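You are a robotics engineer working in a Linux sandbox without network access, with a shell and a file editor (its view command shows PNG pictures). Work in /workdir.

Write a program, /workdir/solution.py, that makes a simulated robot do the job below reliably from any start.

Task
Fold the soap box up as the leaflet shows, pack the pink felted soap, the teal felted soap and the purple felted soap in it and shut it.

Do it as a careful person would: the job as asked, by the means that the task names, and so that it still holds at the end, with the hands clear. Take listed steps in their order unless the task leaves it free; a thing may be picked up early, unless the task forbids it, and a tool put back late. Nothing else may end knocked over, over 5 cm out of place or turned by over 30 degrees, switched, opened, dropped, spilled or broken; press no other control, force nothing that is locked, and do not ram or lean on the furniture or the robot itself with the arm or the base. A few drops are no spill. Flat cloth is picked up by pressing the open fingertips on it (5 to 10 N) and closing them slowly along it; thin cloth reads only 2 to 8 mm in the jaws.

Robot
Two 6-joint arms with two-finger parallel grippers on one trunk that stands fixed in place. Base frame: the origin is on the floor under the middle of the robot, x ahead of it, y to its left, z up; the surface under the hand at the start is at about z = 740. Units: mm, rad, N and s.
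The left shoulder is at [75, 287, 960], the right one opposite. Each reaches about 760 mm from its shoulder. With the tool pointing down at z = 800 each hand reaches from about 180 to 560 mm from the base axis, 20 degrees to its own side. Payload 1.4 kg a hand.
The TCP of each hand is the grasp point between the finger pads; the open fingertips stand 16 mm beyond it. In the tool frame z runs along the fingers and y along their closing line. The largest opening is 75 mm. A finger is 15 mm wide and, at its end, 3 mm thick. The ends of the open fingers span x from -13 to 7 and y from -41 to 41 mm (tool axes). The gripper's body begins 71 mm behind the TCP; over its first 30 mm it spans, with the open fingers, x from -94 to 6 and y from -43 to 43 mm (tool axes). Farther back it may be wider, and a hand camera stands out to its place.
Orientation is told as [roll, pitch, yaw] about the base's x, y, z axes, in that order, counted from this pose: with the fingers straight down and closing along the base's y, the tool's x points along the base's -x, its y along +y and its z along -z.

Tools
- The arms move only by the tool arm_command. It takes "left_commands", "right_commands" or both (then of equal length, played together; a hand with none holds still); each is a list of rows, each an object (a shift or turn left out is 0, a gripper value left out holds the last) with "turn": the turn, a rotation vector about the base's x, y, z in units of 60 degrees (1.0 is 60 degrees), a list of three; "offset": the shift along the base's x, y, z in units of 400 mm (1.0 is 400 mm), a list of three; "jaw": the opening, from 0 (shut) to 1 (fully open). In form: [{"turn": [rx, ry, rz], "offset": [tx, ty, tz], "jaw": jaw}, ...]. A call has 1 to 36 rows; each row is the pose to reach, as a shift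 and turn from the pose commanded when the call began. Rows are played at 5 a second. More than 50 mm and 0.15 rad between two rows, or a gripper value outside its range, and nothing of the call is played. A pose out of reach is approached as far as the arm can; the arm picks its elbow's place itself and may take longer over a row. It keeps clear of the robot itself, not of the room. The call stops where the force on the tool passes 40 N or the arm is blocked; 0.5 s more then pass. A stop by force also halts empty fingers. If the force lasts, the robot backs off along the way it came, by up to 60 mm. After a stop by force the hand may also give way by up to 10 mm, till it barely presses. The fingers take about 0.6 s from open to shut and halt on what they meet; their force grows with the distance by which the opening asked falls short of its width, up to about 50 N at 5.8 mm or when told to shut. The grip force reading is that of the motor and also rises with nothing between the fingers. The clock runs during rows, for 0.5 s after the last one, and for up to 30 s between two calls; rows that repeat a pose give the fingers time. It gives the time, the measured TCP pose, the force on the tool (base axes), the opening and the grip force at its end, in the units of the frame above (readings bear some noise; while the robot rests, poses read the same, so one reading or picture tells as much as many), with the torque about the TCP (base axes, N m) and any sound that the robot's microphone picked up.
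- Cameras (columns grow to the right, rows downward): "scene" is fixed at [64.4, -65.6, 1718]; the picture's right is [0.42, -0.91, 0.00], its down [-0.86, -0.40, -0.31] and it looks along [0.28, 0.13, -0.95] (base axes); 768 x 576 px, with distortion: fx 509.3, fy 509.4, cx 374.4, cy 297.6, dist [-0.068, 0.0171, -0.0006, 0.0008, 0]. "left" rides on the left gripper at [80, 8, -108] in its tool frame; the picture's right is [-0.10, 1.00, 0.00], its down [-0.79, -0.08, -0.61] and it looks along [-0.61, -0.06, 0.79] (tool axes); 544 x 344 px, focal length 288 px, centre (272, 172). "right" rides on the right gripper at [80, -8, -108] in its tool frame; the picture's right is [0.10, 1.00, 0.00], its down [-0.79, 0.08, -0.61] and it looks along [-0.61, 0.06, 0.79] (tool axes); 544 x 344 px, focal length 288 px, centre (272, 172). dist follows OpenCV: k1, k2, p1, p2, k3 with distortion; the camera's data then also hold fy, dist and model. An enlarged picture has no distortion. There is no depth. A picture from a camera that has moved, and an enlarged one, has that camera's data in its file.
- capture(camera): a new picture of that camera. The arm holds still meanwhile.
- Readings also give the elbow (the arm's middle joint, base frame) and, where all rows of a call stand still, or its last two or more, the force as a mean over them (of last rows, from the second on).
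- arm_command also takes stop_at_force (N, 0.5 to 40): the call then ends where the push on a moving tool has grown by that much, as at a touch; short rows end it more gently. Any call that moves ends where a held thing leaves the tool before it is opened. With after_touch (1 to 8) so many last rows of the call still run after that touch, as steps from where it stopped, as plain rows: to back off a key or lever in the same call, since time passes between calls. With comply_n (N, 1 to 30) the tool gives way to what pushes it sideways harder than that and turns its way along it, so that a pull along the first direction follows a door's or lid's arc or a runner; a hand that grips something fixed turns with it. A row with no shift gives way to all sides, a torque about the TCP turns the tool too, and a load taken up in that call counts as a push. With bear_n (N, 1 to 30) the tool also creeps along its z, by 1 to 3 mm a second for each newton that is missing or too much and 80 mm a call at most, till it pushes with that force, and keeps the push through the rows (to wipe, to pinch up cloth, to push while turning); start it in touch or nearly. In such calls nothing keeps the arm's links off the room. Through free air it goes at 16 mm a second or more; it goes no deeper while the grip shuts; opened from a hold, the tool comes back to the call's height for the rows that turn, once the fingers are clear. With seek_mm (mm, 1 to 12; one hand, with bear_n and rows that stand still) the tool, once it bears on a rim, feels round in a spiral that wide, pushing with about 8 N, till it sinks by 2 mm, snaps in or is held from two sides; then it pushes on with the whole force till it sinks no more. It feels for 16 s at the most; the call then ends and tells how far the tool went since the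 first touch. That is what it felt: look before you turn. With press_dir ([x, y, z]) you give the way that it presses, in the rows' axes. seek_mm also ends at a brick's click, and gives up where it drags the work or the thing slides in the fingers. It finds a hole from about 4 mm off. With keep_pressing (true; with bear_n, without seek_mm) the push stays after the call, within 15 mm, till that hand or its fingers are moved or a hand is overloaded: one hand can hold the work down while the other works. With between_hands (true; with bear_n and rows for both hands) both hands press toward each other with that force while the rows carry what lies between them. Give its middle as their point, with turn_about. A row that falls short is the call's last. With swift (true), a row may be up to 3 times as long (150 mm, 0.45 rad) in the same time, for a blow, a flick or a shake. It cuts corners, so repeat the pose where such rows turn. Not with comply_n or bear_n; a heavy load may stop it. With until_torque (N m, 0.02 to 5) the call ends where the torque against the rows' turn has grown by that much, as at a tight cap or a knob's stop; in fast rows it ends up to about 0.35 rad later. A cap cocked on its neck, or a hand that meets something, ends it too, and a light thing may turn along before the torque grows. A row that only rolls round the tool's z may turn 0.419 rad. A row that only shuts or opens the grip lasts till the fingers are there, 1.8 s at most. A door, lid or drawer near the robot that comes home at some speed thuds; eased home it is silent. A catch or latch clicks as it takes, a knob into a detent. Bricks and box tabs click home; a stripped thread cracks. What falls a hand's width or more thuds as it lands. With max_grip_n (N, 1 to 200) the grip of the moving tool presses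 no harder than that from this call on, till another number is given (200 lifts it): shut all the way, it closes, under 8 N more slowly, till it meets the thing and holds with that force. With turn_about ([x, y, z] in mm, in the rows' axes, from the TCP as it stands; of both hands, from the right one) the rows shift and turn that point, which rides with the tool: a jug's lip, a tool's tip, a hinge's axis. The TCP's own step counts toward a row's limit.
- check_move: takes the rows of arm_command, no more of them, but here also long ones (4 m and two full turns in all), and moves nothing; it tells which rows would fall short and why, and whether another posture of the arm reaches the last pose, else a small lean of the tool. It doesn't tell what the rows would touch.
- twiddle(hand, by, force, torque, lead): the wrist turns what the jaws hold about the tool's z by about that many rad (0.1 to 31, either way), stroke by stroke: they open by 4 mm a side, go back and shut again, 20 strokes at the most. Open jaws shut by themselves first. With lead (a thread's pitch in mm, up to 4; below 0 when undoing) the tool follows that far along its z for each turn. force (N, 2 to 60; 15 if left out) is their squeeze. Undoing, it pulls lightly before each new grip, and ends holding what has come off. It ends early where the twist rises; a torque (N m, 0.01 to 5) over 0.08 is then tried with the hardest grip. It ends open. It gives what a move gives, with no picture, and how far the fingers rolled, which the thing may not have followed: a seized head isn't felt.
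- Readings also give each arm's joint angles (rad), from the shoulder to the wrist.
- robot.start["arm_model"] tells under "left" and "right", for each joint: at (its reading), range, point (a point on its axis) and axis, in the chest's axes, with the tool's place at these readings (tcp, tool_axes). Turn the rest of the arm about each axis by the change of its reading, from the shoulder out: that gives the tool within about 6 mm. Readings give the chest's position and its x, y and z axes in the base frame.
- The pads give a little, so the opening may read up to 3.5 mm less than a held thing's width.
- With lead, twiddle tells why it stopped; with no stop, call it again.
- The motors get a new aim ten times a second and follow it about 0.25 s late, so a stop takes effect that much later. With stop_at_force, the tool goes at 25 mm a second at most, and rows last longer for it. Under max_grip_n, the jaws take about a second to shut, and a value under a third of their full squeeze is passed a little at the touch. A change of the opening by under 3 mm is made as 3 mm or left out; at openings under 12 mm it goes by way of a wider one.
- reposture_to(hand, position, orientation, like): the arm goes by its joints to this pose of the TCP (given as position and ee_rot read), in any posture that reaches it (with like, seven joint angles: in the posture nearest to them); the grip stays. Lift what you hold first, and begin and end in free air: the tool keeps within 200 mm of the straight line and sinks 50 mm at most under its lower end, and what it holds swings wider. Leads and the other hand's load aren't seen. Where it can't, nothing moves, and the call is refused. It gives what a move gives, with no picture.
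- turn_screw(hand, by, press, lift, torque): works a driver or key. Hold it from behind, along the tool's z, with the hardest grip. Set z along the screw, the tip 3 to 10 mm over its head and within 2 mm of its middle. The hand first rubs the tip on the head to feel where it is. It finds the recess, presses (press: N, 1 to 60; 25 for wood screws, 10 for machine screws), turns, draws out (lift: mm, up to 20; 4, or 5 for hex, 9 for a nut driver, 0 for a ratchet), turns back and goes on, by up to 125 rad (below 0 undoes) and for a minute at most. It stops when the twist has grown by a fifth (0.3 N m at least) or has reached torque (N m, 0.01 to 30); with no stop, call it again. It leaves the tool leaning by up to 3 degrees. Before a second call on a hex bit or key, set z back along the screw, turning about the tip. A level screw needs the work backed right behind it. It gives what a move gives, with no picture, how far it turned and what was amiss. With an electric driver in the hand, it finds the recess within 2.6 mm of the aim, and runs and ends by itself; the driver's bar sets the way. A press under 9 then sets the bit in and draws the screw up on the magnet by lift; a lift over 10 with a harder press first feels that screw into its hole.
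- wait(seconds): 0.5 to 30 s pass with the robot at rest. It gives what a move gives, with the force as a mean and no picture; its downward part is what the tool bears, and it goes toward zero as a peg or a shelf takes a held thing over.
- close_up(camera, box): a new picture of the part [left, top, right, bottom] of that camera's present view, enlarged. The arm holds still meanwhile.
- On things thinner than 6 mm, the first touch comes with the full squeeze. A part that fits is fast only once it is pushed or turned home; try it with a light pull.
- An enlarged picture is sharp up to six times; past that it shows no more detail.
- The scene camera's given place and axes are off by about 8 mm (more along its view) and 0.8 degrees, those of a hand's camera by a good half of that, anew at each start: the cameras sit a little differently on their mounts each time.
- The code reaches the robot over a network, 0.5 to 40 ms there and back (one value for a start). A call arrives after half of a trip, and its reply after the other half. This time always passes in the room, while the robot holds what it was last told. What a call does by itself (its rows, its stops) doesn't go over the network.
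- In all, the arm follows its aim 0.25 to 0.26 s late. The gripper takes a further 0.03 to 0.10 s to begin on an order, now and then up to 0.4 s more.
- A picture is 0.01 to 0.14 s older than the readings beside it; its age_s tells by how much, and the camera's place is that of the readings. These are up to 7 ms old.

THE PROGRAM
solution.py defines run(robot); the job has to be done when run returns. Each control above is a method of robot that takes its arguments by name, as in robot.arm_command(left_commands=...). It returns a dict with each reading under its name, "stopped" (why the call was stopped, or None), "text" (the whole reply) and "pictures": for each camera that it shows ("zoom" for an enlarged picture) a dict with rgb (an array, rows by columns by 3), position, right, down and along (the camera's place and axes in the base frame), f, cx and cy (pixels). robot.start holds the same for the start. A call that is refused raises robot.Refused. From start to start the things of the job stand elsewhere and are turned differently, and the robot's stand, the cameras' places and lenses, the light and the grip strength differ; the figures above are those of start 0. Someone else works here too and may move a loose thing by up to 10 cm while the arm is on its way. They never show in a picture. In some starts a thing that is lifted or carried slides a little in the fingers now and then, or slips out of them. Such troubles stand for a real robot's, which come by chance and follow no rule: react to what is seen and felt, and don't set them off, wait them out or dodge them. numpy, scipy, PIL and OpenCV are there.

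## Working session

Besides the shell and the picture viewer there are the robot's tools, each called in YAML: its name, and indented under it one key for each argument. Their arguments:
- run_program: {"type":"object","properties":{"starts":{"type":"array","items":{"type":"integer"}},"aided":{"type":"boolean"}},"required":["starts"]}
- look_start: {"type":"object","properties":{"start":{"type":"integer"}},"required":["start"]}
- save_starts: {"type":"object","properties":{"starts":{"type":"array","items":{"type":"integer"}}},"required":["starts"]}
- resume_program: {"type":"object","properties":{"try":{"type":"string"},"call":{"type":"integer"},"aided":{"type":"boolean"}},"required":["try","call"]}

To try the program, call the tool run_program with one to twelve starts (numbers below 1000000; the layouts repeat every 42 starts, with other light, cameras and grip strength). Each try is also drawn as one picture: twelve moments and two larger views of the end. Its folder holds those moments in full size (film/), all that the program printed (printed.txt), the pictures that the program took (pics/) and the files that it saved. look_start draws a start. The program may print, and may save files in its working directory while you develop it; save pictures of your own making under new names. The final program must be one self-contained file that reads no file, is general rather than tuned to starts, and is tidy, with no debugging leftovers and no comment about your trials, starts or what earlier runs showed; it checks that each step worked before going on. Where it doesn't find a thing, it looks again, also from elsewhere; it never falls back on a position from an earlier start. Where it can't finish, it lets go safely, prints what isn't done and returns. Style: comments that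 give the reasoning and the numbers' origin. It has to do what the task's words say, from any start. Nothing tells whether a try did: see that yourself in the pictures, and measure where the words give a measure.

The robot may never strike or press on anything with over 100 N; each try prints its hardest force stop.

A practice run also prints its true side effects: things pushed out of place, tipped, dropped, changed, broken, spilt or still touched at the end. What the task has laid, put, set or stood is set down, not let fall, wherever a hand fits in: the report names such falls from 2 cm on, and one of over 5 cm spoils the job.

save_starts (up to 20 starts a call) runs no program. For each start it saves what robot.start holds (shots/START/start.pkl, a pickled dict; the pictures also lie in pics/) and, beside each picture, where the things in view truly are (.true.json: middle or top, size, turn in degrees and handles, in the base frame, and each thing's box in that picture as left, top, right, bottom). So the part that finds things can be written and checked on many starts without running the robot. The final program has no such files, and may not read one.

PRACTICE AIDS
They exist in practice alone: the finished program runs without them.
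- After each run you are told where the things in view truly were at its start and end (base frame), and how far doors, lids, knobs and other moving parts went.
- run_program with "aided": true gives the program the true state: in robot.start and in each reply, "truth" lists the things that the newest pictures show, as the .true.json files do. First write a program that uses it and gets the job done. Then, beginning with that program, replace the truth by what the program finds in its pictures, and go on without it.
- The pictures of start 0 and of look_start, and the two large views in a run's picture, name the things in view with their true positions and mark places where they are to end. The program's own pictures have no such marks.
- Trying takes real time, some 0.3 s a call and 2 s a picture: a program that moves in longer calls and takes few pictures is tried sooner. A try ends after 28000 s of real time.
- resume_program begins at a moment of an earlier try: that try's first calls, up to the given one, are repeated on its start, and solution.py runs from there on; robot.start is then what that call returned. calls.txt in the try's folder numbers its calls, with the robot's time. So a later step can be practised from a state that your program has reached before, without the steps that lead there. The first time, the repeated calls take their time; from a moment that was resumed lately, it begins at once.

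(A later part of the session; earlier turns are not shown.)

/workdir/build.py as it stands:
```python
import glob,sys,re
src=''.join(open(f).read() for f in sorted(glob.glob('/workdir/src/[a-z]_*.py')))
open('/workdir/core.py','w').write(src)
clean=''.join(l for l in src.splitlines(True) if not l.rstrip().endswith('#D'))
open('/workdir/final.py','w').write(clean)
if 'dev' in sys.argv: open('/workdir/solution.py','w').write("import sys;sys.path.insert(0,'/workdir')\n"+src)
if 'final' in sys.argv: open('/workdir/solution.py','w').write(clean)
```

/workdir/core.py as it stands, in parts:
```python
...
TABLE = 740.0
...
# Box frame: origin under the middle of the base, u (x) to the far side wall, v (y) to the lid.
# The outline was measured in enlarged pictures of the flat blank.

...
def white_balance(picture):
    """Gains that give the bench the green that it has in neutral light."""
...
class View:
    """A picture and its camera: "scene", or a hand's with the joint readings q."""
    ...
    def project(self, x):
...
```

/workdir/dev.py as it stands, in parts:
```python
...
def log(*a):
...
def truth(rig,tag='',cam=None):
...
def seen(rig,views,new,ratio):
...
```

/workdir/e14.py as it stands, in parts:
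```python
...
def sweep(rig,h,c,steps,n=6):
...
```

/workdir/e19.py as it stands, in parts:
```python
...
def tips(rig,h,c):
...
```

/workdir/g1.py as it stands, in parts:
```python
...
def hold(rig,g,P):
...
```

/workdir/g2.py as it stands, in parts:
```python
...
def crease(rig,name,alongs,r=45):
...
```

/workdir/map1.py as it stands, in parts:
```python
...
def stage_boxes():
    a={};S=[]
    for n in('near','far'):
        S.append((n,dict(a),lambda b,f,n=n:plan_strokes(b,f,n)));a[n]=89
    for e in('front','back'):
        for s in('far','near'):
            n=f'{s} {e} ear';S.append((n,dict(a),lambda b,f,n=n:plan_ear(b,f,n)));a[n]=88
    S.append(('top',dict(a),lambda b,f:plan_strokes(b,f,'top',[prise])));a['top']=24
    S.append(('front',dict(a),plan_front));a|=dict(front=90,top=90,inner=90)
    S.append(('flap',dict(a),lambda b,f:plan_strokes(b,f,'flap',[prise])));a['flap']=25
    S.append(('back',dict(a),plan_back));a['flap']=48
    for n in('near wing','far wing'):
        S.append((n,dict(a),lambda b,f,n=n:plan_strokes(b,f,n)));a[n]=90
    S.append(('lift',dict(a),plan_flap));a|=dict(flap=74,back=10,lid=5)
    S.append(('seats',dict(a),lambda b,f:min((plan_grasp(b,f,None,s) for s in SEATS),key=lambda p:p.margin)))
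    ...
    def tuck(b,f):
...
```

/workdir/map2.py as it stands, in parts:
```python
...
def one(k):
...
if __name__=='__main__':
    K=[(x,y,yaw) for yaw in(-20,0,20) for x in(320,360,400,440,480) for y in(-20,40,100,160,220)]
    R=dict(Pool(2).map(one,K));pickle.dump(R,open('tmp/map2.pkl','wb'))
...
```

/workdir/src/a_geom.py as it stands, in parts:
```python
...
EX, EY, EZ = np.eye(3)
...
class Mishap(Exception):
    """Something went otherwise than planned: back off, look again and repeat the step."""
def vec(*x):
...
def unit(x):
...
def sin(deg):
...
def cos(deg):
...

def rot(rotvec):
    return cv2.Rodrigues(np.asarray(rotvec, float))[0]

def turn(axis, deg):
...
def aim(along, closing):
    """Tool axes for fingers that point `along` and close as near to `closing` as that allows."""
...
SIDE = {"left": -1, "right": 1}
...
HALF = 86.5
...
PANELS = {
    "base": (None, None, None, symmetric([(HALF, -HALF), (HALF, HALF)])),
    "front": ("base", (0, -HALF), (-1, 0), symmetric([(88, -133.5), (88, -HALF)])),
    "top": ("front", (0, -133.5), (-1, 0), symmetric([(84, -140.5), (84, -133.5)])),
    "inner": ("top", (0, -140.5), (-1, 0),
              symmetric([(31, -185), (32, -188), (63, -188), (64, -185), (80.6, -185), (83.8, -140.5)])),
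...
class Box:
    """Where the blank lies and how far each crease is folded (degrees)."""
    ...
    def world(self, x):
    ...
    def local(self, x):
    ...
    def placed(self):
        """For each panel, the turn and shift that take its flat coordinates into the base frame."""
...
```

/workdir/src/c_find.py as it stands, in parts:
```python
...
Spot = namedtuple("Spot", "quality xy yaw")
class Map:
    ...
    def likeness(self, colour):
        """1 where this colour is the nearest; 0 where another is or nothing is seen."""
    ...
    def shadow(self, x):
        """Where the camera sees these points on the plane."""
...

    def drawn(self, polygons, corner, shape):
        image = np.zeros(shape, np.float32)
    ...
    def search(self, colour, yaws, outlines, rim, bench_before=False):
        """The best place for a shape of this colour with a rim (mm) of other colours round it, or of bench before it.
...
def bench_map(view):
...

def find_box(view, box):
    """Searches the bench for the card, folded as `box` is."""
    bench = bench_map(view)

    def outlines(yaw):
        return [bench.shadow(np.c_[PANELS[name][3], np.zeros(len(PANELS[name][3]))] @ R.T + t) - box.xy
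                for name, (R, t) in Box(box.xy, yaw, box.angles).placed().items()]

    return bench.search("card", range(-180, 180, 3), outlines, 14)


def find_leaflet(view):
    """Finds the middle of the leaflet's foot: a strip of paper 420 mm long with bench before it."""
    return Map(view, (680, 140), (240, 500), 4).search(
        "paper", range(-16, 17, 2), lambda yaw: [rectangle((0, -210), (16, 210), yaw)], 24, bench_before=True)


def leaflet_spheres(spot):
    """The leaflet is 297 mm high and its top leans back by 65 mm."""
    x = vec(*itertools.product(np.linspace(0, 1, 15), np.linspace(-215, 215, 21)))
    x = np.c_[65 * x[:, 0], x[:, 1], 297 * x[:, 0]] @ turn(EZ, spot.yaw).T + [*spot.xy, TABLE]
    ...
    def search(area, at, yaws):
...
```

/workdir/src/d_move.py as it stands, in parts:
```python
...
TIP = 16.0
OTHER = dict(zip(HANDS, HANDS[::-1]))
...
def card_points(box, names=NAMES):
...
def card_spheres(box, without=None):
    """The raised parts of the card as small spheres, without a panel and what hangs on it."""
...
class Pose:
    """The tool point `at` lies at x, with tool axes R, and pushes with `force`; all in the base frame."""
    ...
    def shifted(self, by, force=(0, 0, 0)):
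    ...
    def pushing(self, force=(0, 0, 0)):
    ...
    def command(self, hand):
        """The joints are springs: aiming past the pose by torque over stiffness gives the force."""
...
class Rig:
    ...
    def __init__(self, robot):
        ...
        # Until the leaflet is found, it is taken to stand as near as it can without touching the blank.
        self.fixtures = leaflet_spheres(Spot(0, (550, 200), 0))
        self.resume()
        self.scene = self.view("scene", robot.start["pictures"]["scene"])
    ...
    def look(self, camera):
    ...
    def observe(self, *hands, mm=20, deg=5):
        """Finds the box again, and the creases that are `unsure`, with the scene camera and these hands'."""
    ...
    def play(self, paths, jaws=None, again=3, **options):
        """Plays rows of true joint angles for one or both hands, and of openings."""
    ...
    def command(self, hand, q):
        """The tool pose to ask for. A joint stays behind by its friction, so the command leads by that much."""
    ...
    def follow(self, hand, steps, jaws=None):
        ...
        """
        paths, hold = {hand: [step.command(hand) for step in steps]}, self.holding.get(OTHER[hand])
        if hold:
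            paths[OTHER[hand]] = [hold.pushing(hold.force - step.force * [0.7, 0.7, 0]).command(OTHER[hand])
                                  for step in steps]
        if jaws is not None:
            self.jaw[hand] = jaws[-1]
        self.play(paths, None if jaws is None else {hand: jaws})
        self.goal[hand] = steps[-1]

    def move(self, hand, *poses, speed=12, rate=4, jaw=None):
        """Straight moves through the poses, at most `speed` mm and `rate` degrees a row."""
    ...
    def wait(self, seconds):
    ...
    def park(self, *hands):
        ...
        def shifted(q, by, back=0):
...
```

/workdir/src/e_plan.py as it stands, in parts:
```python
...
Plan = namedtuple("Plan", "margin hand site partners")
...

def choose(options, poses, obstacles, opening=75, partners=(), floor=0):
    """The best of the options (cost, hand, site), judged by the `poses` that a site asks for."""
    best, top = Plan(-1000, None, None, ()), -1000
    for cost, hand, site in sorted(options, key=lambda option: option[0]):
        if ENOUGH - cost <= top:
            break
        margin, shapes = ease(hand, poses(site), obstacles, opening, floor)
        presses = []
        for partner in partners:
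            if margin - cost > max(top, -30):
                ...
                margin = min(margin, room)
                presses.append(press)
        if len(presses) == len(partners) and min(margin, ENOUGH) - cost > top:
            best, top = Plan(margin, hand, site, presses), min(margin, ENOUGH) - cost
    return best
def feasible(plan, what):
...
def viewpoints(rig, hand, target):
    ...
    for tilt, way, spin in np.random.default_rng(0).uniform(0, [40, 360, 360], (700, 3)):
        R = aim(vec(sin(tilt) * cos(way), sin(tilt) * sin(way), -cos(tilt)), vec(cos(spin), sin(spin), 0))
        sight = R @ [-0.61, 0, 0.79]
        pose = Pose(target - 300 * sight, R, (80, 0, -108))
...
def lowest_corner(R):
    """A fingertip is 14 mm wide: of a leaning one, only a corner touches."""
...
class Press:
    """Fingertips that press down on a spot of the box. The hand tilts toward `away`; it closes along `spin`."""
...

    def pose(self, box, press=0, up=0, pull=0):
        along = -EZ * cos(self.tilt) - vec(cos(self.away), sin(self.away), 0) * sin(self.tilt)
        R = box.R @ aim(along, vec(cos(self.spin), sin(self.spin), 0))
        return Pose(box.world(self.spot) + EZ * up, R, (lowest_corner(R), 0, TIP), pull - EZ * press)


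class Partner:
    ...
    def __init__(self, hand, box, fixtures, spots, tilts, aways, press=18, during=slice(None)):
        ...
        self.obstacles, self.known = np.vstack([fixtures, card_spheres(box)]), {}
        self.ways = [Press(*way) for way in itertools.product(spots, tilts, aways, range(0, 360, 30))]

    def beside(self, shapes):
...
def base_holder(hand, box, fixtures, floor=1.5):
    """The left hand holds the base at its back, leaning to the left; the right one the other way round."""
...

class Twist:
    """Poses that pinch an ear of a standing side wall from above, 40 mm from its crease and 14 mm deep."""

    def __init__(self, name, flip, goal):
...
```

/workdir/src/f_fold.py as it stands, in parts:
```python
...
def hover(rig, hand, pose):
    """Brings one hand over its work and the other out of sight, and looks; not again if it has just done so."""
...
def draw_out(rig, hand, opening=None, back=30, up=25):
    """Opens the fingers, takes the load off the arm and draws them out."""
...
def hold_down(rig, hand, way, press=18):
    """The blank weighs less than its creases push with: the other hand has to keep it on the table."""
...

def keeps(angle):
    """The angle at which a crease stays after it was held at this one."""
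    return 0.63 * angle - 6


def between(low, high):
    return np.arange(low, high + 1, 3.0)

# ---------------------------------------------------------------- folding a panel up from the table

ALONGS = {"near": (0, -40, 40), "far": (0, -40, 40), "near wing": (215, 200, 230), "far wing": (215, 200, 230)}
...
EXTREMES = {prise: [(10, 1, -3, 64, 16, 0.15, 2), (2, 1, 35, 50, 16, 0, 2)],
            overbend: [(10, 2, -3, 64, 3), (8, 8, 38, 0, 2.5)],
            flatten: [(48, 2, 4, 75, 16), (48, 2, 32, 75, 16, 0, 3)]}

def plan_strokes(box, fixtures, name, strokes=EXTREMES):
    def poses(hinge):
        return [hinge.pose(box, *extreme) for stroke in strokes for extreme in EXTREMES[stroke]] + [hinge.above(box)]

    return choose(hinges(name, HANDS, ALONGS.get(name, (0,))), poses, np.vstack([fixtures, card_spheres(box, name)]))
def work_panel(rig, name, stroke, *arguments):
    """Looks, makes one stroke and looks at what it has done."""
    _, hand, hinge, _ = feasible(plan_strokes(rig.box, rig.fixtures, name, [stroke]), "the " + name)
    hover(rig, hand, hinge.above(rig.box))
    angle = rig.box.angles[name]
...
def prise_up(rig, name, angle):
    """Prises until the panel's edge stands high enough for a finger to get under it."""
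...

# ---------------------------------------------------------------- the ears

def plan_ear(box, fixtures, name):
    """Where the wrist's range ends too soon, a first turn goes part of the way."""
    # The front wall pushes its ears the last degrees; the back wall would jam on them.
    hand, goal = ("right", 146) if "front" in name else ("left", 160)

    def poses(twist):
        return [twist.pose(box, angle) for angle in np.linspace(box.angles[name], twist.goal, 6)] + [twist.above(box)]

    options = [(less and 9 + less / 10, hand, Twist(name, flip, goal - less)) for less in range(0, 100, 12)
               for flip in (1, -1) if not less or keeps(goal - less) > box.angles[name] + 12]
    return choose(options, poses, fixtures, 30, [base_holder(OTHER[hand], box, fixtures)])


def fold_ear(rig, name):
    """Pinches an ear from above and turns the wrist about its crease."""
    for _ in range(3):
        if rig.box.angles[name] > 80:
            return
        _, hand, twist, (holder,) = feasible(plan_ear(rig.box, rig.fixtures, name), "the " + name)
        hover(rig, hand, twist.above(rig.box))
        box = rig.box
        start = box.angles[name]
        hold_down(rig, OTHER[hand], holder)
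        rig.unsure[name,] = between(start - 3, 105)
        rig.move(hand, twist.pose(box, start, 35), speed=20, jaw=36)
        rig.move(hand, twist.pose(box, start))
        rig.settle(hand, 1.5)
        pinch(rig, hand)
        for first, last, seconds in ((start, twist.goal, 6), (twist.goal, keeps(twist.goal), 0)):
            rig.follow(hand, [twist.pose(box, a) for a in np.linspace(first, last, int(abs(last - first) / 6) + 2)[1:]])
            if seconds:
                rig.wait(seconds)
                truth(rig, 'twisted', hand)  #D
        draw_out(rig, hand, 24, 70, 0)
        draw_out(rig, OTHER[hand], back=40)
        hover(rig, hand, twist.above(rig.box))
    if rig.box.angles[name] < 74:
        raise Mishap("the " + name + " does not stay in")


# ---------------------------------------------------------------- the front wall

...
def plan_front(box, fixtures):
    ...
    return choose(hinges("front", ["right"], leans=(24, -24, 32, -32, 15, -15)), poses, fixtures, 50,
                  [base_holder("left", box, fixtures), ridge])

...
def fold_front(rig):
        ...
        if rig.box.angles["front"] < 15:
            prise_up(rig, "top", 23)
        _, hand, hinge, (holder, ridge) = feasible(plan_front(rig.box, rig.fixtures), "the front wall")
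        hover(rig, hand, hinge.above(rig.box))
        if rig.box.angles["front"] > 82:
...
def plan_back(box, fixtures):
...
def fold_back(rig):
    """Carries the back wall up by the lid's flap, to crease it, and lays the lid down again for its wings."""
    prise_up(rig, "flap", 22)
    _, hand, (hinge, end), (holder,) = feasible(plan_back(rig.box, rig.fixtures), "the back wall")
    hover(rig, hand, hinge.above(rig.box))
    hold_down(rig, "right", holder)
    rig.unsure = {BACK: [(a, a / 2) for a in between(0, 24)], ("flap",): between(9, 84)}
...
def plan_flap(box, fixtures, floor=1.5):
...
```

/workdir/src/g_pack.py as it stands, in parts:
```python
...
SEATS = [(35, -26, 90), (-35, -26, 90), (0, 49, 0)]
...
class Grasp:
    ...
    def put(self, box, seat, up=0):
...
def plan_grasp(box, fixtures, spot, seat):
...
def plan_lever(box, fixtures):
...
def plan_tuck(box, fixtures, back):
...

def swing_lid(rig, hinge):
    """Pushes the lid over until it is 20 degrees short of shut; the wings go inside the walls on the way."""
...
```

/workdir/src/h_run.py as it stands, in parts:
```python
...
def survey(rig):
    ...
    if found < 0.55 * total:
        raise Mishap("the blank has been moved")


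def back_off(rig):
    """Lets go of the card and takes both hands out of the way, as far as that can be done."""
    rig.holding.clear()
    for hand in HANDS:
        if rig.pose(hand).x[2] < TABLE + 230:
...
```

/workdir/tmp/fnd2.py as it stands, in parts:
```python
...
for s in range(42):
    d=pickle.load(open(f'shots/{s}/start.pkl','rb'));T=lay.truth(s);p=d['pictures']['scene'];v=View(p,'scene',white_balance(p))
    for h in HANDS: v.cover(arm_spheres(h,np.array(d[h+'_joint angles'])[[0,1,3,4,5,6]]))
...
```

```bash
cd /workdir && grep -n -A32 "^def ear" f1.py | cut -c1-260; grep -n -B1 -A22 "class Corner" src_old/*.py f1.py | cut -c1-200 | head -50; grep -E "ear|swept|FE=|BE=" runs/042_start25/log.txt | cut -c1-150 | head -24
```

```text
58:def ear(rig,name,lo=80,top=145):
59-    angs=lambda a,b:np.linspace(a,b,int(abs(b-a)/5)+2)
60-    for k in range(5):
61-        box=rig.belief.box;a0=box.angles[name];side=box.angles[PANELS[name][0]]
62-        if a0>lo: return
63-        s=a0-17;goal=min(s+122,top);mid=(s+goal)/2+3
64-        ob=np.vstack([rig.fixtures,card_spheres(box)]);best=(-1e9,)
65-        for h,fl,le in itertools.product(HANDS,(1,-1),(10,15,20,25)):
66-            c=Corner(name,fl,le,mid);ps=[c.pose(box,a,1.5,16)[0] for a in np.linspace(s,goal,8)]+[c.pose(box,s,110)[0]]
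67-            good=(ps[3].R[:,0]@box.R@c.way(mid+90))>0
68-            e=ease(h,ps,ob)[0];sc=min(e,12)+4*good-abs(le-(15 if good else 25))/4+e/100
69-            if sc>best[0]: best=(sc,h,c,e,good)
70-        _,h,c,e,good=best;log('choose',name,h,c.flip,c.lean,e,good,s,goal)
71-        rig.travel(OTHER[h],PARKED[OTHER[h]])
72-        rig.travel(h,c.pose(box,s,110)[0]);rig.grip(h,75,rows=1);see(rig,['scene',h]);B=rig.belief.box
73-        P,w=c.pose(B,s,55);rig.move(h,P,speed=20,jaw=w);rig.move(h,c.pose(B,s,9)[0]);rig.settle(h)
74-        rig.move(h,c.pose(B,s)[0],c.pose(B,s,1.5,4)[0],c.pose(B,s,1.5,16)[0],speed=4)
75-        def go(a,b,F):
76-            ps,ws=zip(*[c.pose(B,x,1.5,F) for x in angs(a,b)]);ok=rig.follow(h,ps+ps[-1:],ws[:1]+ws);P,w=c.pose(B,b,1.5,F);p=rig.pose(h,P.at)
77-            log('  swept',b,(p.x-P.x)@B.R,np.degrees(rotvec(p.R@P.R.T)),w,rig.opening(h));return ok
78-        ok=go(s,goal,16)
79-        if ok: rig.robot.wait(seconds=7);truth(rig,'',h);ok=go(goal,.63*goal-20,12)
80-        p=rig.pose(h);rig.move(h,p,p.shifted(-p.R[:,2]*65),speed=15);rig.grip(h,75,rows=1)
81-        rig.travel(h,c.pose(B,mid,120)[0]);see(rig,['scene',h],{name:(0,120)},'after')
82-        if goal==top: top+=8
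83-def nudge(rig,name):
84-    h,c=choose(rig,name,(0,-20,20),lambda c,b:[c.pose(b,48,2,4,75,14),c.pose(b,48,2,32,75,14)])
85-    rig.travel(OTHER[h],PARKED[OTHER[h]]);hover(rig,h,c);squeeze(rig,h,c,96,F=12,L=2);hover(rig,h,c,tag='nudged')
src_old/d_fold.py-44-
src_old/d_fold.py:45:class Corner:
src_old/d_fold.py-46-    """Poses in which one fingertip pins the flat wall beside an ear while the other pushes the ear round."""
src_old/d_fold.py-47-
src_old/d_fold.py-48-    def __init__(self, name, flip, lean, middle):
src_old/d_fold.py-49-        side, (_, v), _, outline = PANELS[name]
src_old/d_fold.py-50-        self.name, self.flip, self.lean, self.middle = name, flip, lean, middle
src_old/d_fold.py-51-        u = PANELS[side][1][0]
src_old/d_fold.py-52-        self.origin, self.out, self.inward = vec(u, v, 0), EY * np.sign(v), -EX * np.sign(u)
src_old/d_fold.py-53-        self.length = abs(np.array(outline)[:, 1] - v).max()
src_old/d_fold.py-54-        # The pinning finger stands clear of the ear's end, half way round its path.
src_old/d_fold.py-55-        self.pin = self.origin + self.way(middle) * (self.length + 13)
src_old/d_fold.py-56-
src_old/d_fold.py-57-    def way(self, angle):
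src_old/d_fold.py-58-        return self.out * cos(angle) + self.inward * sin(angle)
src_old/d_fold.py-59-
src_old/d_fold.py-60-    def pose(self, box, angle, up=1.5, press=0):
src_old/d_fold.py-61-        """The pose and opening with which the ear stands at `angle`."""
src_old/d_fold.py-62-        push, roll = self.way(angle + 90), np.interp(angle - self.middle, [-62, -12, 48], [3.5, 7, 16])
src_old/d_fold.py-63-        touch = self.origin + self.way(angle) * (42 - 8 * ((angle - self.middle) / 75) ** 2)
src_old/d_fold.py-64-        line = touch - self.pin
src_old/d_fold.py-65-        for _ in range(3):
src_old/d_fold.py-66-            # The fingertip is 14 mm wide and 4 mm thick.
src_old/d_fold.py-67-            along = unit(line) @ push
choose near front ear left -1 15 15.8 True top 0.2
197  [384.0, 189.0, 742.0] -7.0 0 far=84.6 FFE=-3.4 FBE=-3.4 near=84.4 NFE=-6.0 NBE=-6.0
  swept 60 [-2.3  0.1  5.3] [0.2 0.2 0.7] 32.8 32.9
206  [383.0, 189.0, 742.0] -7.0 0 far=84.6 FFE=-3.4 FBE=-3.4 near=84.1 NFE=62.2 NBE=-6.0
  swept 131.7 [ 4.7 -0.4  5.5] [-0.2 -1.4 -0.5] 65.1 64.6
209  [382.0, 189.0, 742.0] -7.0 0 far=84.5 FFE=-3.4 FBE=-3.4 near=75.2 NFE=122.0 NBE=-6.0
  swept 64.0 [-4.2  4.4  4.9] [1.4 0.6 0.1] 31.6 32.2
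215 after [381.0, 191.0, 742.0] -8.0 0 far=84.5 FFE=-3.4 FBE=-3.4 near=76.1 NFE=71.5 NBE=-6.0
KEEP near_front_ear call 215
choose far front ear left 1 15 16.0 True top 0.2
220  [381.0, 191.0, 742.0] -8.0 0 far=84.5 FFE=-3.4 FBE=-3.4 near=76.1 NFE=71.5 NBE=-6.0
  swept 60 [2.3 0.7 4.8] [ 0.4 -0.5 -0.6] 32.8 32.4
229  [383.0, 190.0, 742.0] -8.0 0 far=84.8 FFE=61.8 FBE=-3.4 near=76.1 NFE=71.5 NBE=-6.0
  swept 131.7 [-3.7  0.3  6.2] [ 0.4  0.6 -0. ] 65.1 64.6
232  [383.0, 190.0, 742.0] -7.0 0 far=74.8 FFE=123.2 FBE=-3.4 near=76.1 NFE=71.5 NBE=-6.0
  swept 64.0 [3.6 0.7 5.2] [-0.1 -0.8  0. ] 31.6 31.5
238 after [384.0, 192.0, 742.0] -7.0 0 far=75.7 FFE=72.3 FBE=-3.4 near=76.1 NFE=71.4 NBE=-6.0
KEEP far_front_ear call 238
choose near back ear left -1 20 16.9 False top 0.3
243  [384.0, 192.0, 742.0] -7.0 0 far=75.7 FFE=72.3 FBE=-3.4 near=76.1 NFE=71.4 NBE=-6.0
  swept 60 [1.7 0.8 2.9] [ 0.1  0.  -0.4] 27.2 25.8
252  [384.0, 192.0, 742.0] -7.0 0 far=75.7 FFE=72.3 FBE=-3.4 near=92.1 NFE=71.4 NBE=76.9
  swept 140.0 [8.6 1.  3.8] [-0.  -1.9  0.2] 63.7 63.4
255  [384.0, 192.0, 742.0] -7.0 0 far=75.7 FFE=72.2 FBE=-3.4 near=77.1 NFE=71.4 NBE=127.2
```

```bash
cd /workdir && cat > bench1.py <<'EOF'
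from core import *
import pickle,lay
ims=[]
for s in (1,11,16,7,14,17,27,22,0,4,8,21):
    d=pickle.load(open(f'shots/{s}/start.pkl','rb'));p=d['pictures']['scene'];v=View(p,'scene',white_balance(p))
    xs,ys=np.meshgrid(np.arange(820,100,-3.),np.arange(700,-560,-3.),indexing='ij')
    px=v.project(np.stack([xs,ys,xs*0+TABLE],-1)).astype(np.float32)
    im=cv2.remap(np.clip(v.rgb,0,255).astype(np.uint8),px[...,0],px[...,1],cv2.INTER_LINEAR)
    for x in (200,300,400,500,600): cv2.putText(im,str(x),(0,(820-x)//3+3),0,.33,(255,255,0));cv2.line(im,(24,(820-x)//3),(40,(820-x)//3),(255,255,0))
    for y in (-400,-200,0,200,400): cv2.putText(im,str(y),((700-y)//3-8,236),0,.33,(255,255,0))
    cv2.putText(im,str(s),(3,14),0,.5,(255,0,0),2);ims.append(im)
cv2.imwrite('tmp/b.png',np.vstack([np.hstack(ims[i:i+3]) for i in range(0,12,3)])[...,::-1])
EOF
python3 bench1.py
```

```text
(no output)
```

View /workdir/tmp/b.png

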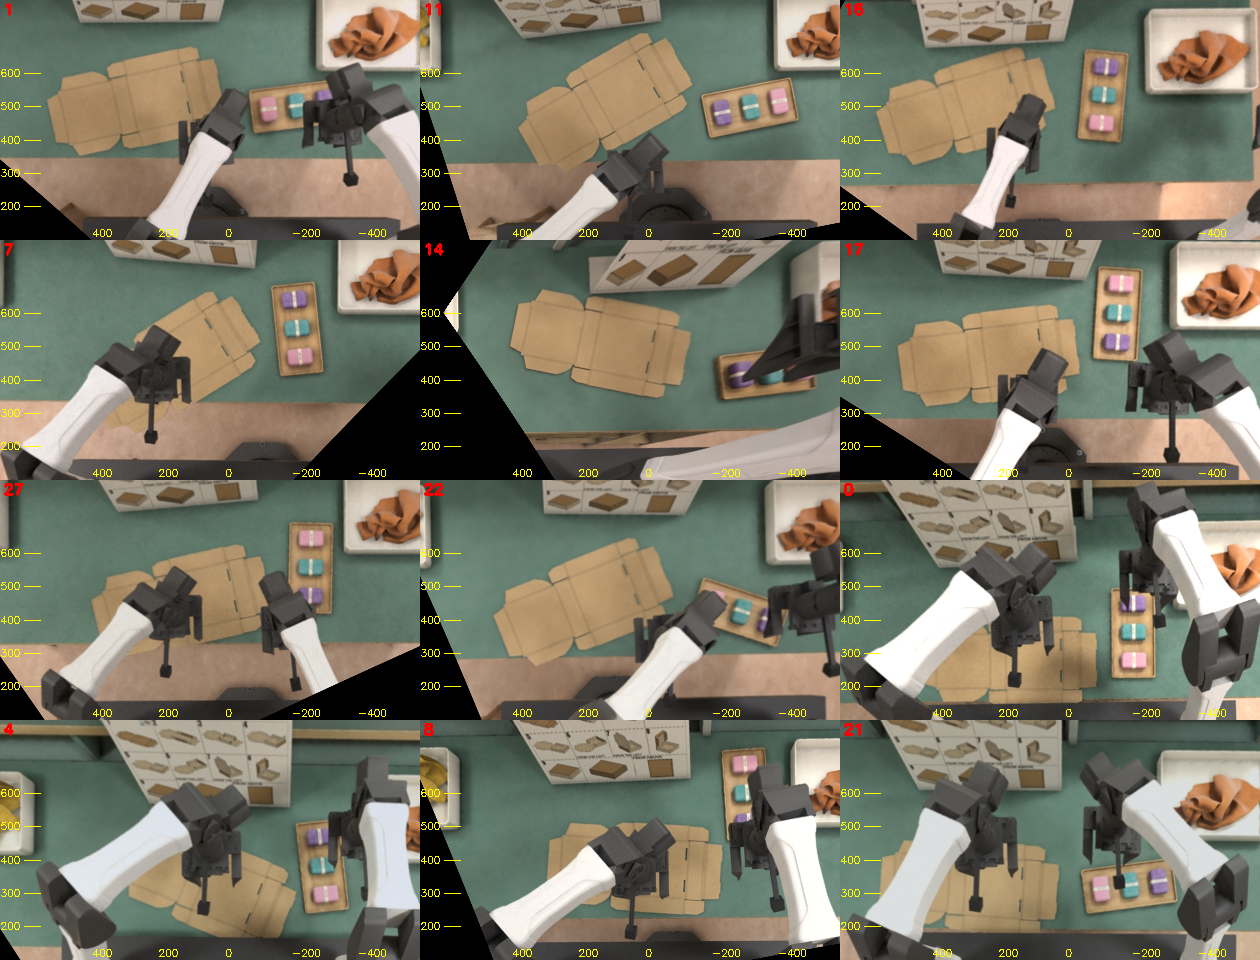

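```bash
cd /workdir && cp -r src src_v1 && python3 - <<'EOF'
p='/workdir/src/e_plan.py';s=open(p).read()
s=s[:s.index('\n\nclass Twist:')]
s=s.replace('''    def pose(self, box, press=0, up=0, pull=0):
        along = -EZ * cos(self.tilt) - vec(cos(self.away), sin(self.away), 0) * sin(self.tilt)
        R = box.R @ aim(along, vec(cos(self.spin), sin(self.spin), 0))
        return Pose(box.world(self.spot) + EZ * up, R, (lowest_corner(R), 0, TIP), pull - EZ * press)
''','''    def axes(self, box):
        return box.R @ aim(-EZ * cos(self.tilt) - level(self.away) * sin(self.tilt), level(self.spin))

    def pose(self, box, press=0, up=0, pull=0):
        R = self.axes(box)
        return Pose(box.world(self.spot) + EZ * up, R, (lowest_corner(R), 0, TIP), pull - EZ * press)


def presses(spots, tilts, aways):
    return [Press(*way) for way in itertools.product(spots, tilts, aways, range(0, 360, 30))]
''')
s=s.replace('''        self.ways = [Press(*way) for way in itertools.product(spots, tilts, aways, range(0, 360, 30))]
''','''        self.ways = presses(spots, tilts, aways)
''')
s=s.replace("        presses = []\n","        helpers = []\n").replace("presses.append(press)","helpers.append(press)").replace("if len(presses) ==","if len(helpers) ==").replace("Plan(margin, hand, site, presses)","Plan(margin, hand, site, helpers)")
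s=s.replace('''        R = aim(vec(sin(tilt) * cos(way), sin(tilt) * sin(way), -cos(tilt)), vec(cos(spin), sin(spin), 0))
''','''        R = aim(level(way) * sin(tilt) - EZ * cos(tilt), level(spin))
''')
s=s.replace('''def choose(options, poses, obstacles, opening=75, partners=(), floor=0):
    """The best of the options (cost, hand, site), judged by the `poses` that a site asks for."""''','''def choose(options, poses, obstacles, opening=75, partners=(), floor=0):
    """The best of the options (cost, hand, site), judged by the `poses` that a site asks for.

    All of the hand but its fingers has to stay `floor` mm above the table.
    """''')
open(p,'w').write(s)

p='/workdir/src/a_geom.py';s=open(p).read()
s=s.replace('''def rot(rotvec):''','''def level(deg):
    return vec(cos(deg), sin(deg), 0)


def rot(rotvec):''');open(p,'w').write(s)

p='/workdir/src/d_move.py';s=open(p).read()
s=s.replace('''        paths, hold = {hand: [step.command(hand) for step in steps]}, self.holding.get(OTHER[hand])
        if hold:
            paths[OTHER[hand]] = [hold.pushing(hold.force - step.force * [0.7, 0.7, 0]).command(OTHER[hand])
                                  for step in steps]
        if jaws is not None:
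            self.jaw[hand] = jaws[-1]
        self.play(paths, None if jaws is None else {hand: jaws})
        self.goal[hand] = steps[-1]
''','''        paths, hold = {hand: steps}, self.holding.get(OTHER[hand])
        if hold:
            paths[OTHER[hand]] = [hold.pushing(hold.force - step.force * [0.7, 0.7, 0]) for step in steps]
        if jaws is not None:
            self.jaw[hand] = jaws[-1]
        self.together(paths, None if jaws is None else {hand: jaws})

    def together(self, paths, jaws=None):
        self.play({h: [step.command(h) for step in steps] for h, steps in paths.items()}, jaws)
        self.goal |= {h: steps[-1] for h, steps in paths.items()}
''')
s=s.replace('''        self.fixtures = leaflet_spheres(Spot(0, (550, 200), 0))
''','''        self.fixtures, self.edge = leaflet_spheres(Spot(0, (550, 200), 0)), None
''')
open(p,'w').write(s)

p='/workdir/src/c_find.py';s=open(p).read()
s=s.replace('''def find_box(view, box):
    """Searches the bench for the card, folded as `box` is."""
    bench = bench_map(view)

    def outlines(yaw):
        return [bench.shadow(np.c_[PANELS[name][3], np.zeros(len(PANELS[name][3]))] @ R.T + t) - box.xy
                for name, (R, t) in Box(box.xy, yaw, box.angles).placed().items()]

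    return bench.search("card", range(-180, 180, 3), outlines, 14)
''','''def find_box(view, box):
    """Searches the bench for the card, folded as `box` is."""
    bench = bench_map(view)
    return bench.search("card", range(-180, 180, 3),
                        lambda yaw: [outline - box.xy for outline in bench.outlines(Box(box.xy, yaw, box.angles))], 14)


def free_bench(view, box):
    """The x of the bench's near edge, and a function that tells how far points are from other things on it."""
    bench = bench_map(view)
    green = cv2.medianBlur((bench.likeness("bench") > 0.5).astype(np.uint8), 5) > 0
    # Where the edge is hidden, green begins later; it runs along y.
    first = [column.argmax() for column in green.T[100:250] if column.any()]
    edge = bench.corner[0] + bench.step * np.percentile(first, 30)
    free = green | (cv2.dilate(bench.drawn(bench.outlines(box), bench.corner, green.shape), np.ones((7, 7))) > 0)
    free[:int((edge + 50 - bench.corner[0]) / bench.step)] |= ~bench.seen[:int((edge + 50 - bench.corner[0]) / bench.step)]
    free[:int((edge + 16 - bench.corner[0]) / bench.step)] = True
    distance = cv2.distanceTransform(cv2.medianBlur(free.astype(np.uint8), 5), cv2.DIST_L2, 3) * bench.step
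    return edge, lambda x: map_coordinates(distance, ((x[:, :2] - bench.corner) / bench.step).T, order=1, mode="nearest")
''')
s=s.replace('''    def drawn(self, polygons, corner, shape):''','''    def outlines(self, box):
        return [self.shadow(np.c_[PANELS[name][3], np.zeros(len(PANELS[name][3]))] @ R.T + t)
                for name, (R, t) in box.placed().items()]

    def drawn(self, polygons, corner, shape):''')
open(p,'w').write(s)

p='/workdir/src/f_fold.py';s=open(p).read()
i=s.index('# ---------------------------------------------------------------- the ears');j=s.index('# ---------------------------------------------------------------- the front wall')
s=s[:i]+'''# ---------------------------------------------------------------- the ears

class Sweep(Press):
    """Shut fingertips, 28 mm above the table, push an ear round at 40 mm from its crease."""

    def __init__(self, name, tilt, away, spin):
        self.far, self.back = 1 if "far" in name else -1, 1 if "back" in name else -1
        super().__init__(vec(HALF * self.far, 83.2 * self.back, 28), tilt, away, spin)

    def way(self, angle):
        return vec(-self.far * sin(angle), self.back * cos(angle), 0)

    def at(self, box, offset, force=np.zeros(3)):
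        return Pose(box.world(self.spot + offset), self.axes(box), force=box.R @ force)

    def behind(self, box, angle, force=0, clear=0):
        """A hand that leans over the ear meets its upper edge, 19 mm above the tips."""
        normal = self.way(angle + 90)
        clear += 7 + max(level(self.away) @ normal, 0) * 19 * np.tan(np.radians(self.tilt))
        return self.at(box, self.way(angle) * 40 - normal * clear, normal * force)

    def above(self, box, angle):
        return self.behind(box, angle, clear=14).shifted(EZ * 85)

    def beside_wall(self, box, along, outside):
        return self.at(box, self.way(180) * along + self.way(-90) * outside)


def plan_ear(box, fixtures, name):
    hand, start = "right" if "front" in name else "left", box.angles[name]

    def poses(sweep):
        return [sweep.above(box, min(start, 0)), sweep.behind(box, start, clear=14), sweep.behind(box, 80, 1),
                sweep.behind(box, 160, 2), sweep.beside_wall(box, 25, 30)]

    sweeps = [Sweep(name, *way) for way in itertools.product((10, 22, 34, 44), range(0, 360, 45), range(0, 360, 30))]
    # At the end the hand should lean away from the ear, and the fingers' straight edge should face it.
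    options = [(s.tilt / 10 + max(level(s.away) @ s.way(240), 0) * s.tilt / 5 + 2 - 2 * s.axes(Box((0, 0), 0))[:, 0] @ s.way(240),
                hand, s) for s in sweeps if level(s.away)[1] * SIDE[hand] < 0.1]
    return choose(options, poses, fixtures, 0, [base_holder(OTHER[hand], box, fixtures)], 50)


def fold_ear(rig, name):
    """Pushes an ear round, which opens its side wall by some degrees, and then pushes that wall back up."""
    # The front wall pushes its ears the last degrees; the back wall would jam on them.
    goal, enough = (152, 76) if "front" in name else (160, 84)
    for extra in (0, 8, 16):
        if rig.box.angles[name] > enough:
            return
        make_room(rig, lambda box, fixtures: plan_ear(box, fixtures, name).margin)
        _, hand, sweep, (holder,) = feasible(plan_ear(rig.box, rig.fixtures, name), "the " + name)
        hover(rig, hand, sweep.above(rig.box, min(rig.box.angles[name], 0)))
        box, side = rig.box, PANELS[name][0]
        start = box.angles[name]
        hold_down(rig, OTHER[hand], holder)
        rig.unsure = {(side,): between(72, 93), (name,): between(start - 3, 108)}
        rig.move(hand, sweep.above(box, start), jaw=0)
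        rig.move(hand, sweep.behind(box, start, clear=14), speed=15)
        rig.move(hand, *(sweep.behind(box, a, max(a, 0) / 130) for a in np.linspace(start, goal + extra, 14)), speed=8)
        rig.wait(6)
        truth(rig, f'swept {box.local(rig.pose(hand).x) - box.local(rig.goal[hand].x)}', hand)  #D
        rig.move(hand, *(sweep.behind(box, a) for a in (140, 110, 80, 50)), sweep.beside_wall(box, -25, 30),
                 sweep.beside_wall(box, 25, 30))
        truth(rig, 'back', hand)  #D
        # The ear's lower edge meets the base at 91 degrees and stops the wall there.
        rig.move(hand, sweep.beside_wall(box, 25, -6), sweep.beside_wall(box, 25, -6), sweep.beside_wall(box, 25, 25), speed=6)
        draw_out(rig, OTHER[hand], back=40)
        hover(rig, hand, sweep.above(rig.box, 0))
    if rig.box.angles[name] < enough - 6:
        raise Mishap("the " + name + " does not stay in")


'''+s[j:]
s=s.replace('''def keeps(angle):
    """The angle at which a crease stays after it was held at this one."""
    return 0.63 * angle - 6


''','')
s=s.replace('''# ---------------------------------------------------------------- folding a panel up from the table
''','''# ---------------------------------------------------------------- making room

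def overhang(box, edge):
    """How far the base or the lid comes nearer than 15 mm to the bench's edge; fingers press there."""
    return edge + 15 - box.world([(-HALF, -HALF, 0), (-HALF, HALF, 0), (-82, 240, 0), (0, 297, 0)])[:, 0].min()


def part_way(a, b, f):
    return Box(a.xy + (b.xy - a.xy) * f, a.yaw + (b.yaw - a.yaw) * f, a.angles)


def slide(rig, target):
    """Both hands press on the card and slide it: it takes 0.37 of the press, and fingers hold on it up to 0.7."""
    box, press, ways = rig.box, 10, {}
    obstacles = np.vstack([rig.fixtures, card_spheres(box), card_spheres(target)])
    for hand, v in (("right", -20), ("left", 215)):
        aways = [-SIDE[hand] * away for away in (90, 135, 180, 45)]
        options = [(way.tilt / 8 + abs(way.spot[0]) / 20, hand, way)
                   for way in presses([(u, v, 1.5) for u in (0, -35, 35)], (12, 24, 36), aways)]
        ways[hand] = feasible(choose(options, lambda way: [way.pose(b, *how) for b in (box, target) for how in (
            (0, 60), (press, 0, 0.37 * press * unit(way.pose(target).x - way.pose(box).x + 1e-3)))], obstacles, 0),
            "sliding the box").site
    hover(rig, "left", ways["left"].pose(box, up=110))
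    box = rig.box
    for hand, way in ways.items():
        hold_down(rig, hand, way, press)
    rig.holding.clear()
    shifts = {hand: way.pose(target).x - way.pose(box).x for hand, way in ways.items()}
    count = int(max(map(np.linalg.norm, shifts.values())) / 6) + 2
    shares, pulls = np.r_[[0] * 4, np.linspace(0, 1, count), [1] * 6], np.r_[0.25, 0.5, 0.75, [1] * (count + 3), 0.7, 0.4, 0.1, 0]
    rig.together({hand: [way.pose(part_way(box, target, f), press, 0, pull * 0.37 * press * shifts[hand]
                                  / max(np.linalg.norm(shifts[hand]), 15)) for f, pull in zip(shares, pulls)]
                  for hand, way in ways.items()})
    right, left = (rig.pose(hand, rig.goal[hand].at).x for hand in ways)
    along, line = vec(*ways["left"].spot) - ways["right"].spot, left - right
    yaw = np.degrees(np.arctan2(line[1], line[0]) - np.arctan2(along[1], along[0]))
    rig.belief.put(Box((right - turn(EZ, yaw) @ ways["right"].spot)[:2], yaw, box.angles))
    log('slid', rig.box.xy, rig.box.yaw, 'for', target.xy, target.yaw)  #D
    for hand in ways:
        draw_out(rig, hand, back=40)
    rig.park()
    rig.observe(mm=25)


def make_room(rig, margin):
    """Slides the box to a free place where the arms have room for a step, if they have none here."""
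    for _ in range(2):
        box = rig.box
        best, top = None, min(margin(box, rig.fixtures), 6 - overhang(box, rig.edge))
        if top > 0:
            return
        rig.park()
        rig.observe()
        box, room = rig.box, free_bench(rig.look("scene"), rig.box)[1]
        least = min(room(card_points(box)).min() - 4, 22)
        # Both arms work best on a box that lies square, a little to the left.
        places = sorted(itertools.product(range(340, 500, 15), range(20, 290, 30), range(-24, 25, 6)),
                        key=lambda p: np.linalg.norm((vec(*p) - [385, 130, -4]) / [1, 2, 0.3]))
        tried = 0
        for place in (Box(p[:2], p[2], box.angles) for p in places):
            if overhang(place, rig.edge) > 0 or room(card_points(place)).min() < 22:
                continue
            if min(room(card_points(part_way(box, place, f))).min() for f in (0.25, 0.5, 0.75)) >= least:
                tried += 1
                if (found := margin(place, rig.fixtures)) > top + 3:
                    best, top = place, found
                if top > 6 or tried > 30:
                    break
        log('room', tried, top, least, best and (best.xy, best.yaw))  #D
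        if best is None:
            return
        slide(rig, best)


# ---------------------------------------------------------------- folding a panel up from the table
''')
s=s.replace('''    """Looks, makes one stroke and looks at what it has done."""
''','''    """Looks, makes one stroke and looks at what it has done."""
    make_room(rig, lambda box, fixtures: plan_strokes(box, fixtures, name, stroke).margin)
''')
s=s.replace("plan_strokes(rig.box, rig.fixtures, name, [stroke])","plan_strokes(rig.box, rig.fixtures, name, stroke)")
s=s.replace('''def plan_strokes(box, fixtures, name, strokes=EXTREMES):
    def poses(hinge):
        return [hinge.pose(box, *extreme) for stroke in strokes for extreme in EXTREMES[stroke]] + [hinge.above(box)]
''','''def plan_strokes(box, fixtures, name, stroke):
    def poses(hinge):
        return [hinge.pose(box, *extreme) for extreme in EXTREMES[stroke]] + [hinge.above(box)]
''').replace("plan_strokes","plan_stroke")
s=s.replace('''            prise_up(rig, "top", 23)
''','''            prise_up(rig, "top", 23)
        make_room(rig, lambda box, fixtures: plan_front(box, fixtures).margin)
''')
s=s.replace('''[base_holder("left", box, fixtures), ridge])''','''[base_holder("left", box, fixtures), ridge], 22)''')
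s=s.replace('''    prise_up(rig, "flap", 22)
    _, hand, (hinge, end), (holder,) = feasible(plan_back''','''    prise_up(rig, "flap", 22)
    make_room(rig, lambda box, fixtures: plan_back(box, fixtures).margin)
    _, hand, (hinge, end), (holder,) = feasible(plan_back''')
s=s.replace('''        prise_up(rig, "flap", 22)
        _, hand, (hinge, end), (holder,) = feasible(plan_flap''','''        prise_up(rig, "flap", 22)
        if not rig.seated:
            make_room(rig, room_to_finish)
        _, hand, (hinge, end), (holder,) = feasible(plan_flap''')
open(p,'w').write(s)

p='/workdir/src/g_pack.py';s=open(p).read()
s=s.replace('''def swing_lid(rig, hinge):''','''def room_to_finish(box, fixtures):
    """Once the lid is raised, the box is not slid again: its place has to suit all the remaining steps."""
    margin, _, back, _ = plan_lever(box, fixtures)
    if margin < -20:
        return margin
    return min(margin, plan_tuck(box, fixtures, back).margin, plan_flap(box, fixtures).margin,
               *(plan_grasp(box, fixtures, None, seat).margin for seat in SEATS))


def swing_lid(rig, hinge):''')
open(p,'w').write(s)
p='/workdir/src/h_run.py';s=open(p).read()
s=s.replace('''        raise Mishap("the blank has been moved")
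''','''        raise Mishap("the blank has been moved")
    view = rig.look("scene")
    leaflet, rig.edge = find_leaflet(view), free_bench(view, rig.box)[0]
    log(' edge', rig.edge, *leaflet)  #D
    if leaflet.quality > 0.6:
        rig.fixtures = leaflet_spheres(leaflet)
''')
open(p,'w').write(s)
p='/workdir/map1.py';s=open(p).read()
s=s.replace("plan_strokes(b,f,n)","min((plan_stroke(b,f,n,k) for k in EXTREMES),key=lambda p:p.margin)").replace("plan_strokes(b,f,'top',[prise])","plan_stroke(b,f,'top',prise)").replace("plan_strokes(b,f,'flap',[prise])","plan_stroke(b,f,'flap',prise)")
open(p,'w').write(s)
p='/workdir/map2.py';s=open(p).read()
import re
s=re.sub(r"        if n.endswith.*\n.*\n","",s).replace("for yaw in(-20,0,20) for x in(320,360,400,440,480) for y in(-20,40,100,160,220)","for yaw in(-12,0,10) for x in(350,400,450,475) for y in(40,100,160,220,280)")
open(p,'w').write(s)
EOF
python3 build.py && python3 map1.py && time OMP_NUM_THREADS=1 python3 map2.py
```

```text
['near', 'far', 'far front ear', 'near front ear', 'far back ear', 'near back ear', 'top', 'front', 'flap', 'back', 'near wing', 'far wing', 'lift', 'seats', 'lever', 'tuck']
388 188 -5 [21, 21, 20, 18, 13, 14, 11, 1, 33, 14, 16, 21, 9, 19, 20, 38]
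     [0.0, 0.0, 0.1, 0.0, 0.2, 0.0, 0.0, 0.3, 0.0, 0.2, 0.0, 0.0, 0.2, 0.0, 0.0, 0.0]
305 120 0 [-37, 21, 16, 13, 14, 13, -11, -2, 26, 14, -34, 21, 18, 11, 12, 24]
     [0.1, 0.0, 0.1, 0.3, 0.3, 0.1, 0.0, 0.3, 0.0, 0.2, 0.2, 0.0, 0.0, 0.0, 0.0, 0.0]
519 224 12 [-12, -1000, -1000, 20, 9, 9, 3, -1000, 24, 6, -1000, -1000, 6, 19, 20, -1000]
     [0.0, 0.1, 0.2, 0.1, 0.2, 0.2, 0.0, 0.0, 0.0, 0.1, 0.1, 0.1, 0.1, 0.0, 0.0, 0.0]
384 -4 -4 [21, 20, 24, 19, 14, 14, 11, 12, 33, 14, 16, 21, 14, 19, 20, 39]
     [0.0, 0.0, 0.1, 0.0, 0.3, 0.0, 0.0, 0.2, 0.0, 0.3, 0.0, 0.0, 0.3, 0.0, 0.0, 0.0]
407 160 40 [21, 21, 2, 20, 12, 18, 9, 16, -2, -1000, -12, 17, -1000, 12, -119, 39]
     [0.0, 0.0, 0.4, 0.0, 0.1, 0.0, 0.0, 0.0, 0.0, 0.0, 0.1, 0.0, 0.0, 0.0, 0.0, 0.0]
400 130 0 [21, 21, 16, 19, 13, 14, 11, 6, 33, 14, 16, 21, 14, 15, 20, 37]
     [0.0, 0.0, 0.1, 0.0, 0.2, 0.0, 0.0, 0.2, 0.0, 0.2, 0.0, 0.0, 0.2, 0.0, 0.0, 0.0]
['near', 'far', 'far front ear', 'near front ear', 'far back ear', 'near back ear', 'top', 'front', 'flap', 'back', 'near wing', 'far wing', 'lift', 'seats', 'lever', 'tuck']
 350   40 -12 |   .   .   .   .   .   .   .   .   .   .   .   .   .   .   .   .
 350  100 -12 |   .   .   .   .   .   .   .   .   .   .   .   .   .   .   .   .
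 350  160 -12 |   .   .   .   .   .   .   .   .   .   .   .   .   .   .   .   .
 350  220 -12 |   .   .   .   .   .   .   5  -1   .   .   .   .   .   .   5   .
 350  280 -12 |   .   .   .   2   .   .   3 -99   .   .   .   .   .   .  -8 -99
 400   40 -12 |   .   .   .   .   .   .   .   .   .   .   .   .   .   .   .   .
 400  100 -12 |   .   .   .   .   .   .   .   .   .   .   .   .   .   .   .   .
 400  160 -12 |   .   .   .   .   .   .   .   3   .   .   .   .   .   .   .   .
 400  220 -12 |   .   .   .   .   .   .   .   5   .   .   .   .   .   .   5 -99
 400  280 -12 |   .   .   .   .   .   .   . -99   .   .   .   .   .   .  -8 -99
 450   40 -12 |   .   .   .   .   .   .   .   .   .   . -99 -99   .   .   .   .
 450  100 -12 |   . -99   .   .   .   .   .   .   .   .  -5 -99   .   .   .   .
 450  160 -12 |   4  -1   .   .   .   .   .   .   .   .   4   4   .   .   .   .
 450  220 -12 |   3   .   .   .   .   .   .   3   .   .   .   4   .   .   5 -99
 450  280 -12 |   .   .   .   .   .   .   . -99   .   5   .   4   5   .  -8 -99
 475   40 -12 |   . -99   .   .   .   .   .   .   .   . -99 -99   .   .   .   .
 475  100 -12 | -12 -99   .   .   .   .   .   .   .   . -99 -99   .   .   .   .
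 475  160 -12 | -12 -99   .   .   .   .   .   1   .   . -12 -99   .   .   .   2
 475  220 -12 | -12 -99   .   .   .   .   .  -4   .   . -12 -99   .   .   5 -99
 475  280 -12 |   4   0 -99   .  -1  -1   . -99   .  -6 -99 -13  -6   .  -8 -99
 350   40   0 |   .   .   .   .   .   .   .   .   .   .   .   .   .   .   .   .
 350  100   0 |   .   .   .   .   .   .   .   .   .   .   .   .   .   .   .   .
 350  160   0 |   .   .   .   .   .   .   .   4   .   .   .   .   .   .   .   .
 350  220   0 |   .   .   .   .   .   .   .   4   .   .   .   .   .   .   .   .
 350  280   0 |   5   .   .   .   .   .   .   1   .   .   .   .   .   .  -4 -99
 400   40   0 |   .   .   .   .   .   .   .   0   .   .   .   .   .   .   .   .
 400  100   0 |   .   .   .   .   .   .   .   5   .   .   .   .   .   .   .   .
 400  160   0 |   .   .   .   .   .   .   .   .   .   .   .   .   .   .   .   .
 400  220   0 |   .   .   .   .   .   .   .   1   .   .   .   .   .   .   . -99
 400  280   0 |   .   .   .   .   .   .   . -99   .   .   .   .   .   .   . -99
 450   40   0 |   .   4   .   .   .   .   .   .   .   .   .   .   .   .   .   .
 450  100   0 |   .   .   .   .   .   .   2   .   .   .   .   .   .   .   .   .
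 450  160   0 |   .   .   .   .   .   .   .   0   .   .   .   .   .   .   .   .
 450  220   0 |   .   .   .   .   .   .   .   0   .   .   .   .   .   .   . -99
 450  280   0 |   .   . -99   .   .   .   . -99   .   5   .   .   5   .   . -99
 475   40   0 |   2 -99   .   .   .   .   .   .   .   .  -3 -99   .   .   .   .
 475  100   0 |   4 -12   .   .   .   .   2   .   .   . -17 -99   .   .   .   .
 475  160   0 |   4 -12   .   .   .   .   .   1   .   .   0  -2   .   .   . -99
 475  220   0 |   3 -12 -10   .   .   .   . -99   .   .   3   0   .   .   . -99
 475  280   0 |   1 -99 -99   .   3   3   . -99   .   3   2 -12   0   .   5 -99
 350   40  10 |   .   .   .   .   .   .   .   .   .   1 -13   .   1   . -10   .
 350  100  10 |   .   .   .   .   .   .   .   .   .   . -13   .   1   . -10   .
 350  160  10 |   .   .   .   .   .   .   .   .   .   . -15   .   .   . -10   .
 350  220  10 |   .   .   .   .   .   .   .   .   .   . -16   .   .   . -35   .
 350  280  10 |   .   .   .   .   .   .   .   .   .   . -20   .   .   . -50 -99
 400   40  10 |   .   .   .   .   .   .   .   0   .   .   .   .   .   .   .   .
 400  100  10 |   .   .   .   .   .   .   .   1   .   .   .   .   .   .   .   .
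 400  160  10 |   .   .   .   .   .   .   .   .   .   .   .   .   .   .   .   .
 400  220  10 |   .   .   .   .   .   .   .   .   .   .   .   .   .   .   . -99
 400  280  10 |   .   . -10   .   .   .   . -99   .   .   .   .   .   .   0 -99
 450   40  10 |   .   .   .   .   .   .   .   0   .   .   .   .   .   .   .   .
 450  100  10 |   .   .   .   .   .   .   2   .   .   .   .   .   .   .   .   .
 450  160  10 |   .   .   .   .   .   .   .   3   .   .   .   .   .   .   .   .
 450  220  10 |   .   .   2   .   .   .   .   0   .   .   .   .   .   .   . -99
 450  280  10 |   .   . -99   .   .   .   . -99   .   5   .   .   5   .   . -99
 475   40  10 |   .   4   .   .   .   .   .   2   .   .   .   .   .   .   .   .
 475  100  10 |   .   .   .   .   .   .   2   .   .   .   .   .   .   .   .   .
 475  160  10 |   .   .   .   .   .   .   2   3   .   .   .   .   .   .   . -99
 475  220  10 |   .   . -99   .   .   .   . -99   .   .   4   .   .   .   . -99
 475  280  10 |   .   4 -99   .   5   5   . -99   .   5   .   .   5   .   . -99
real	0m35.609s
user	1m8.381s
sys	0m0.205s
```

```bash
cd /workdir && python3 -m pyflakes core.py 2>&1 | grep -v "may be undefined\|import \*" | head; echo '{}' > cfg.json; python3 build.py dev
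```

```text
python3.13: No module named pyflakes
```

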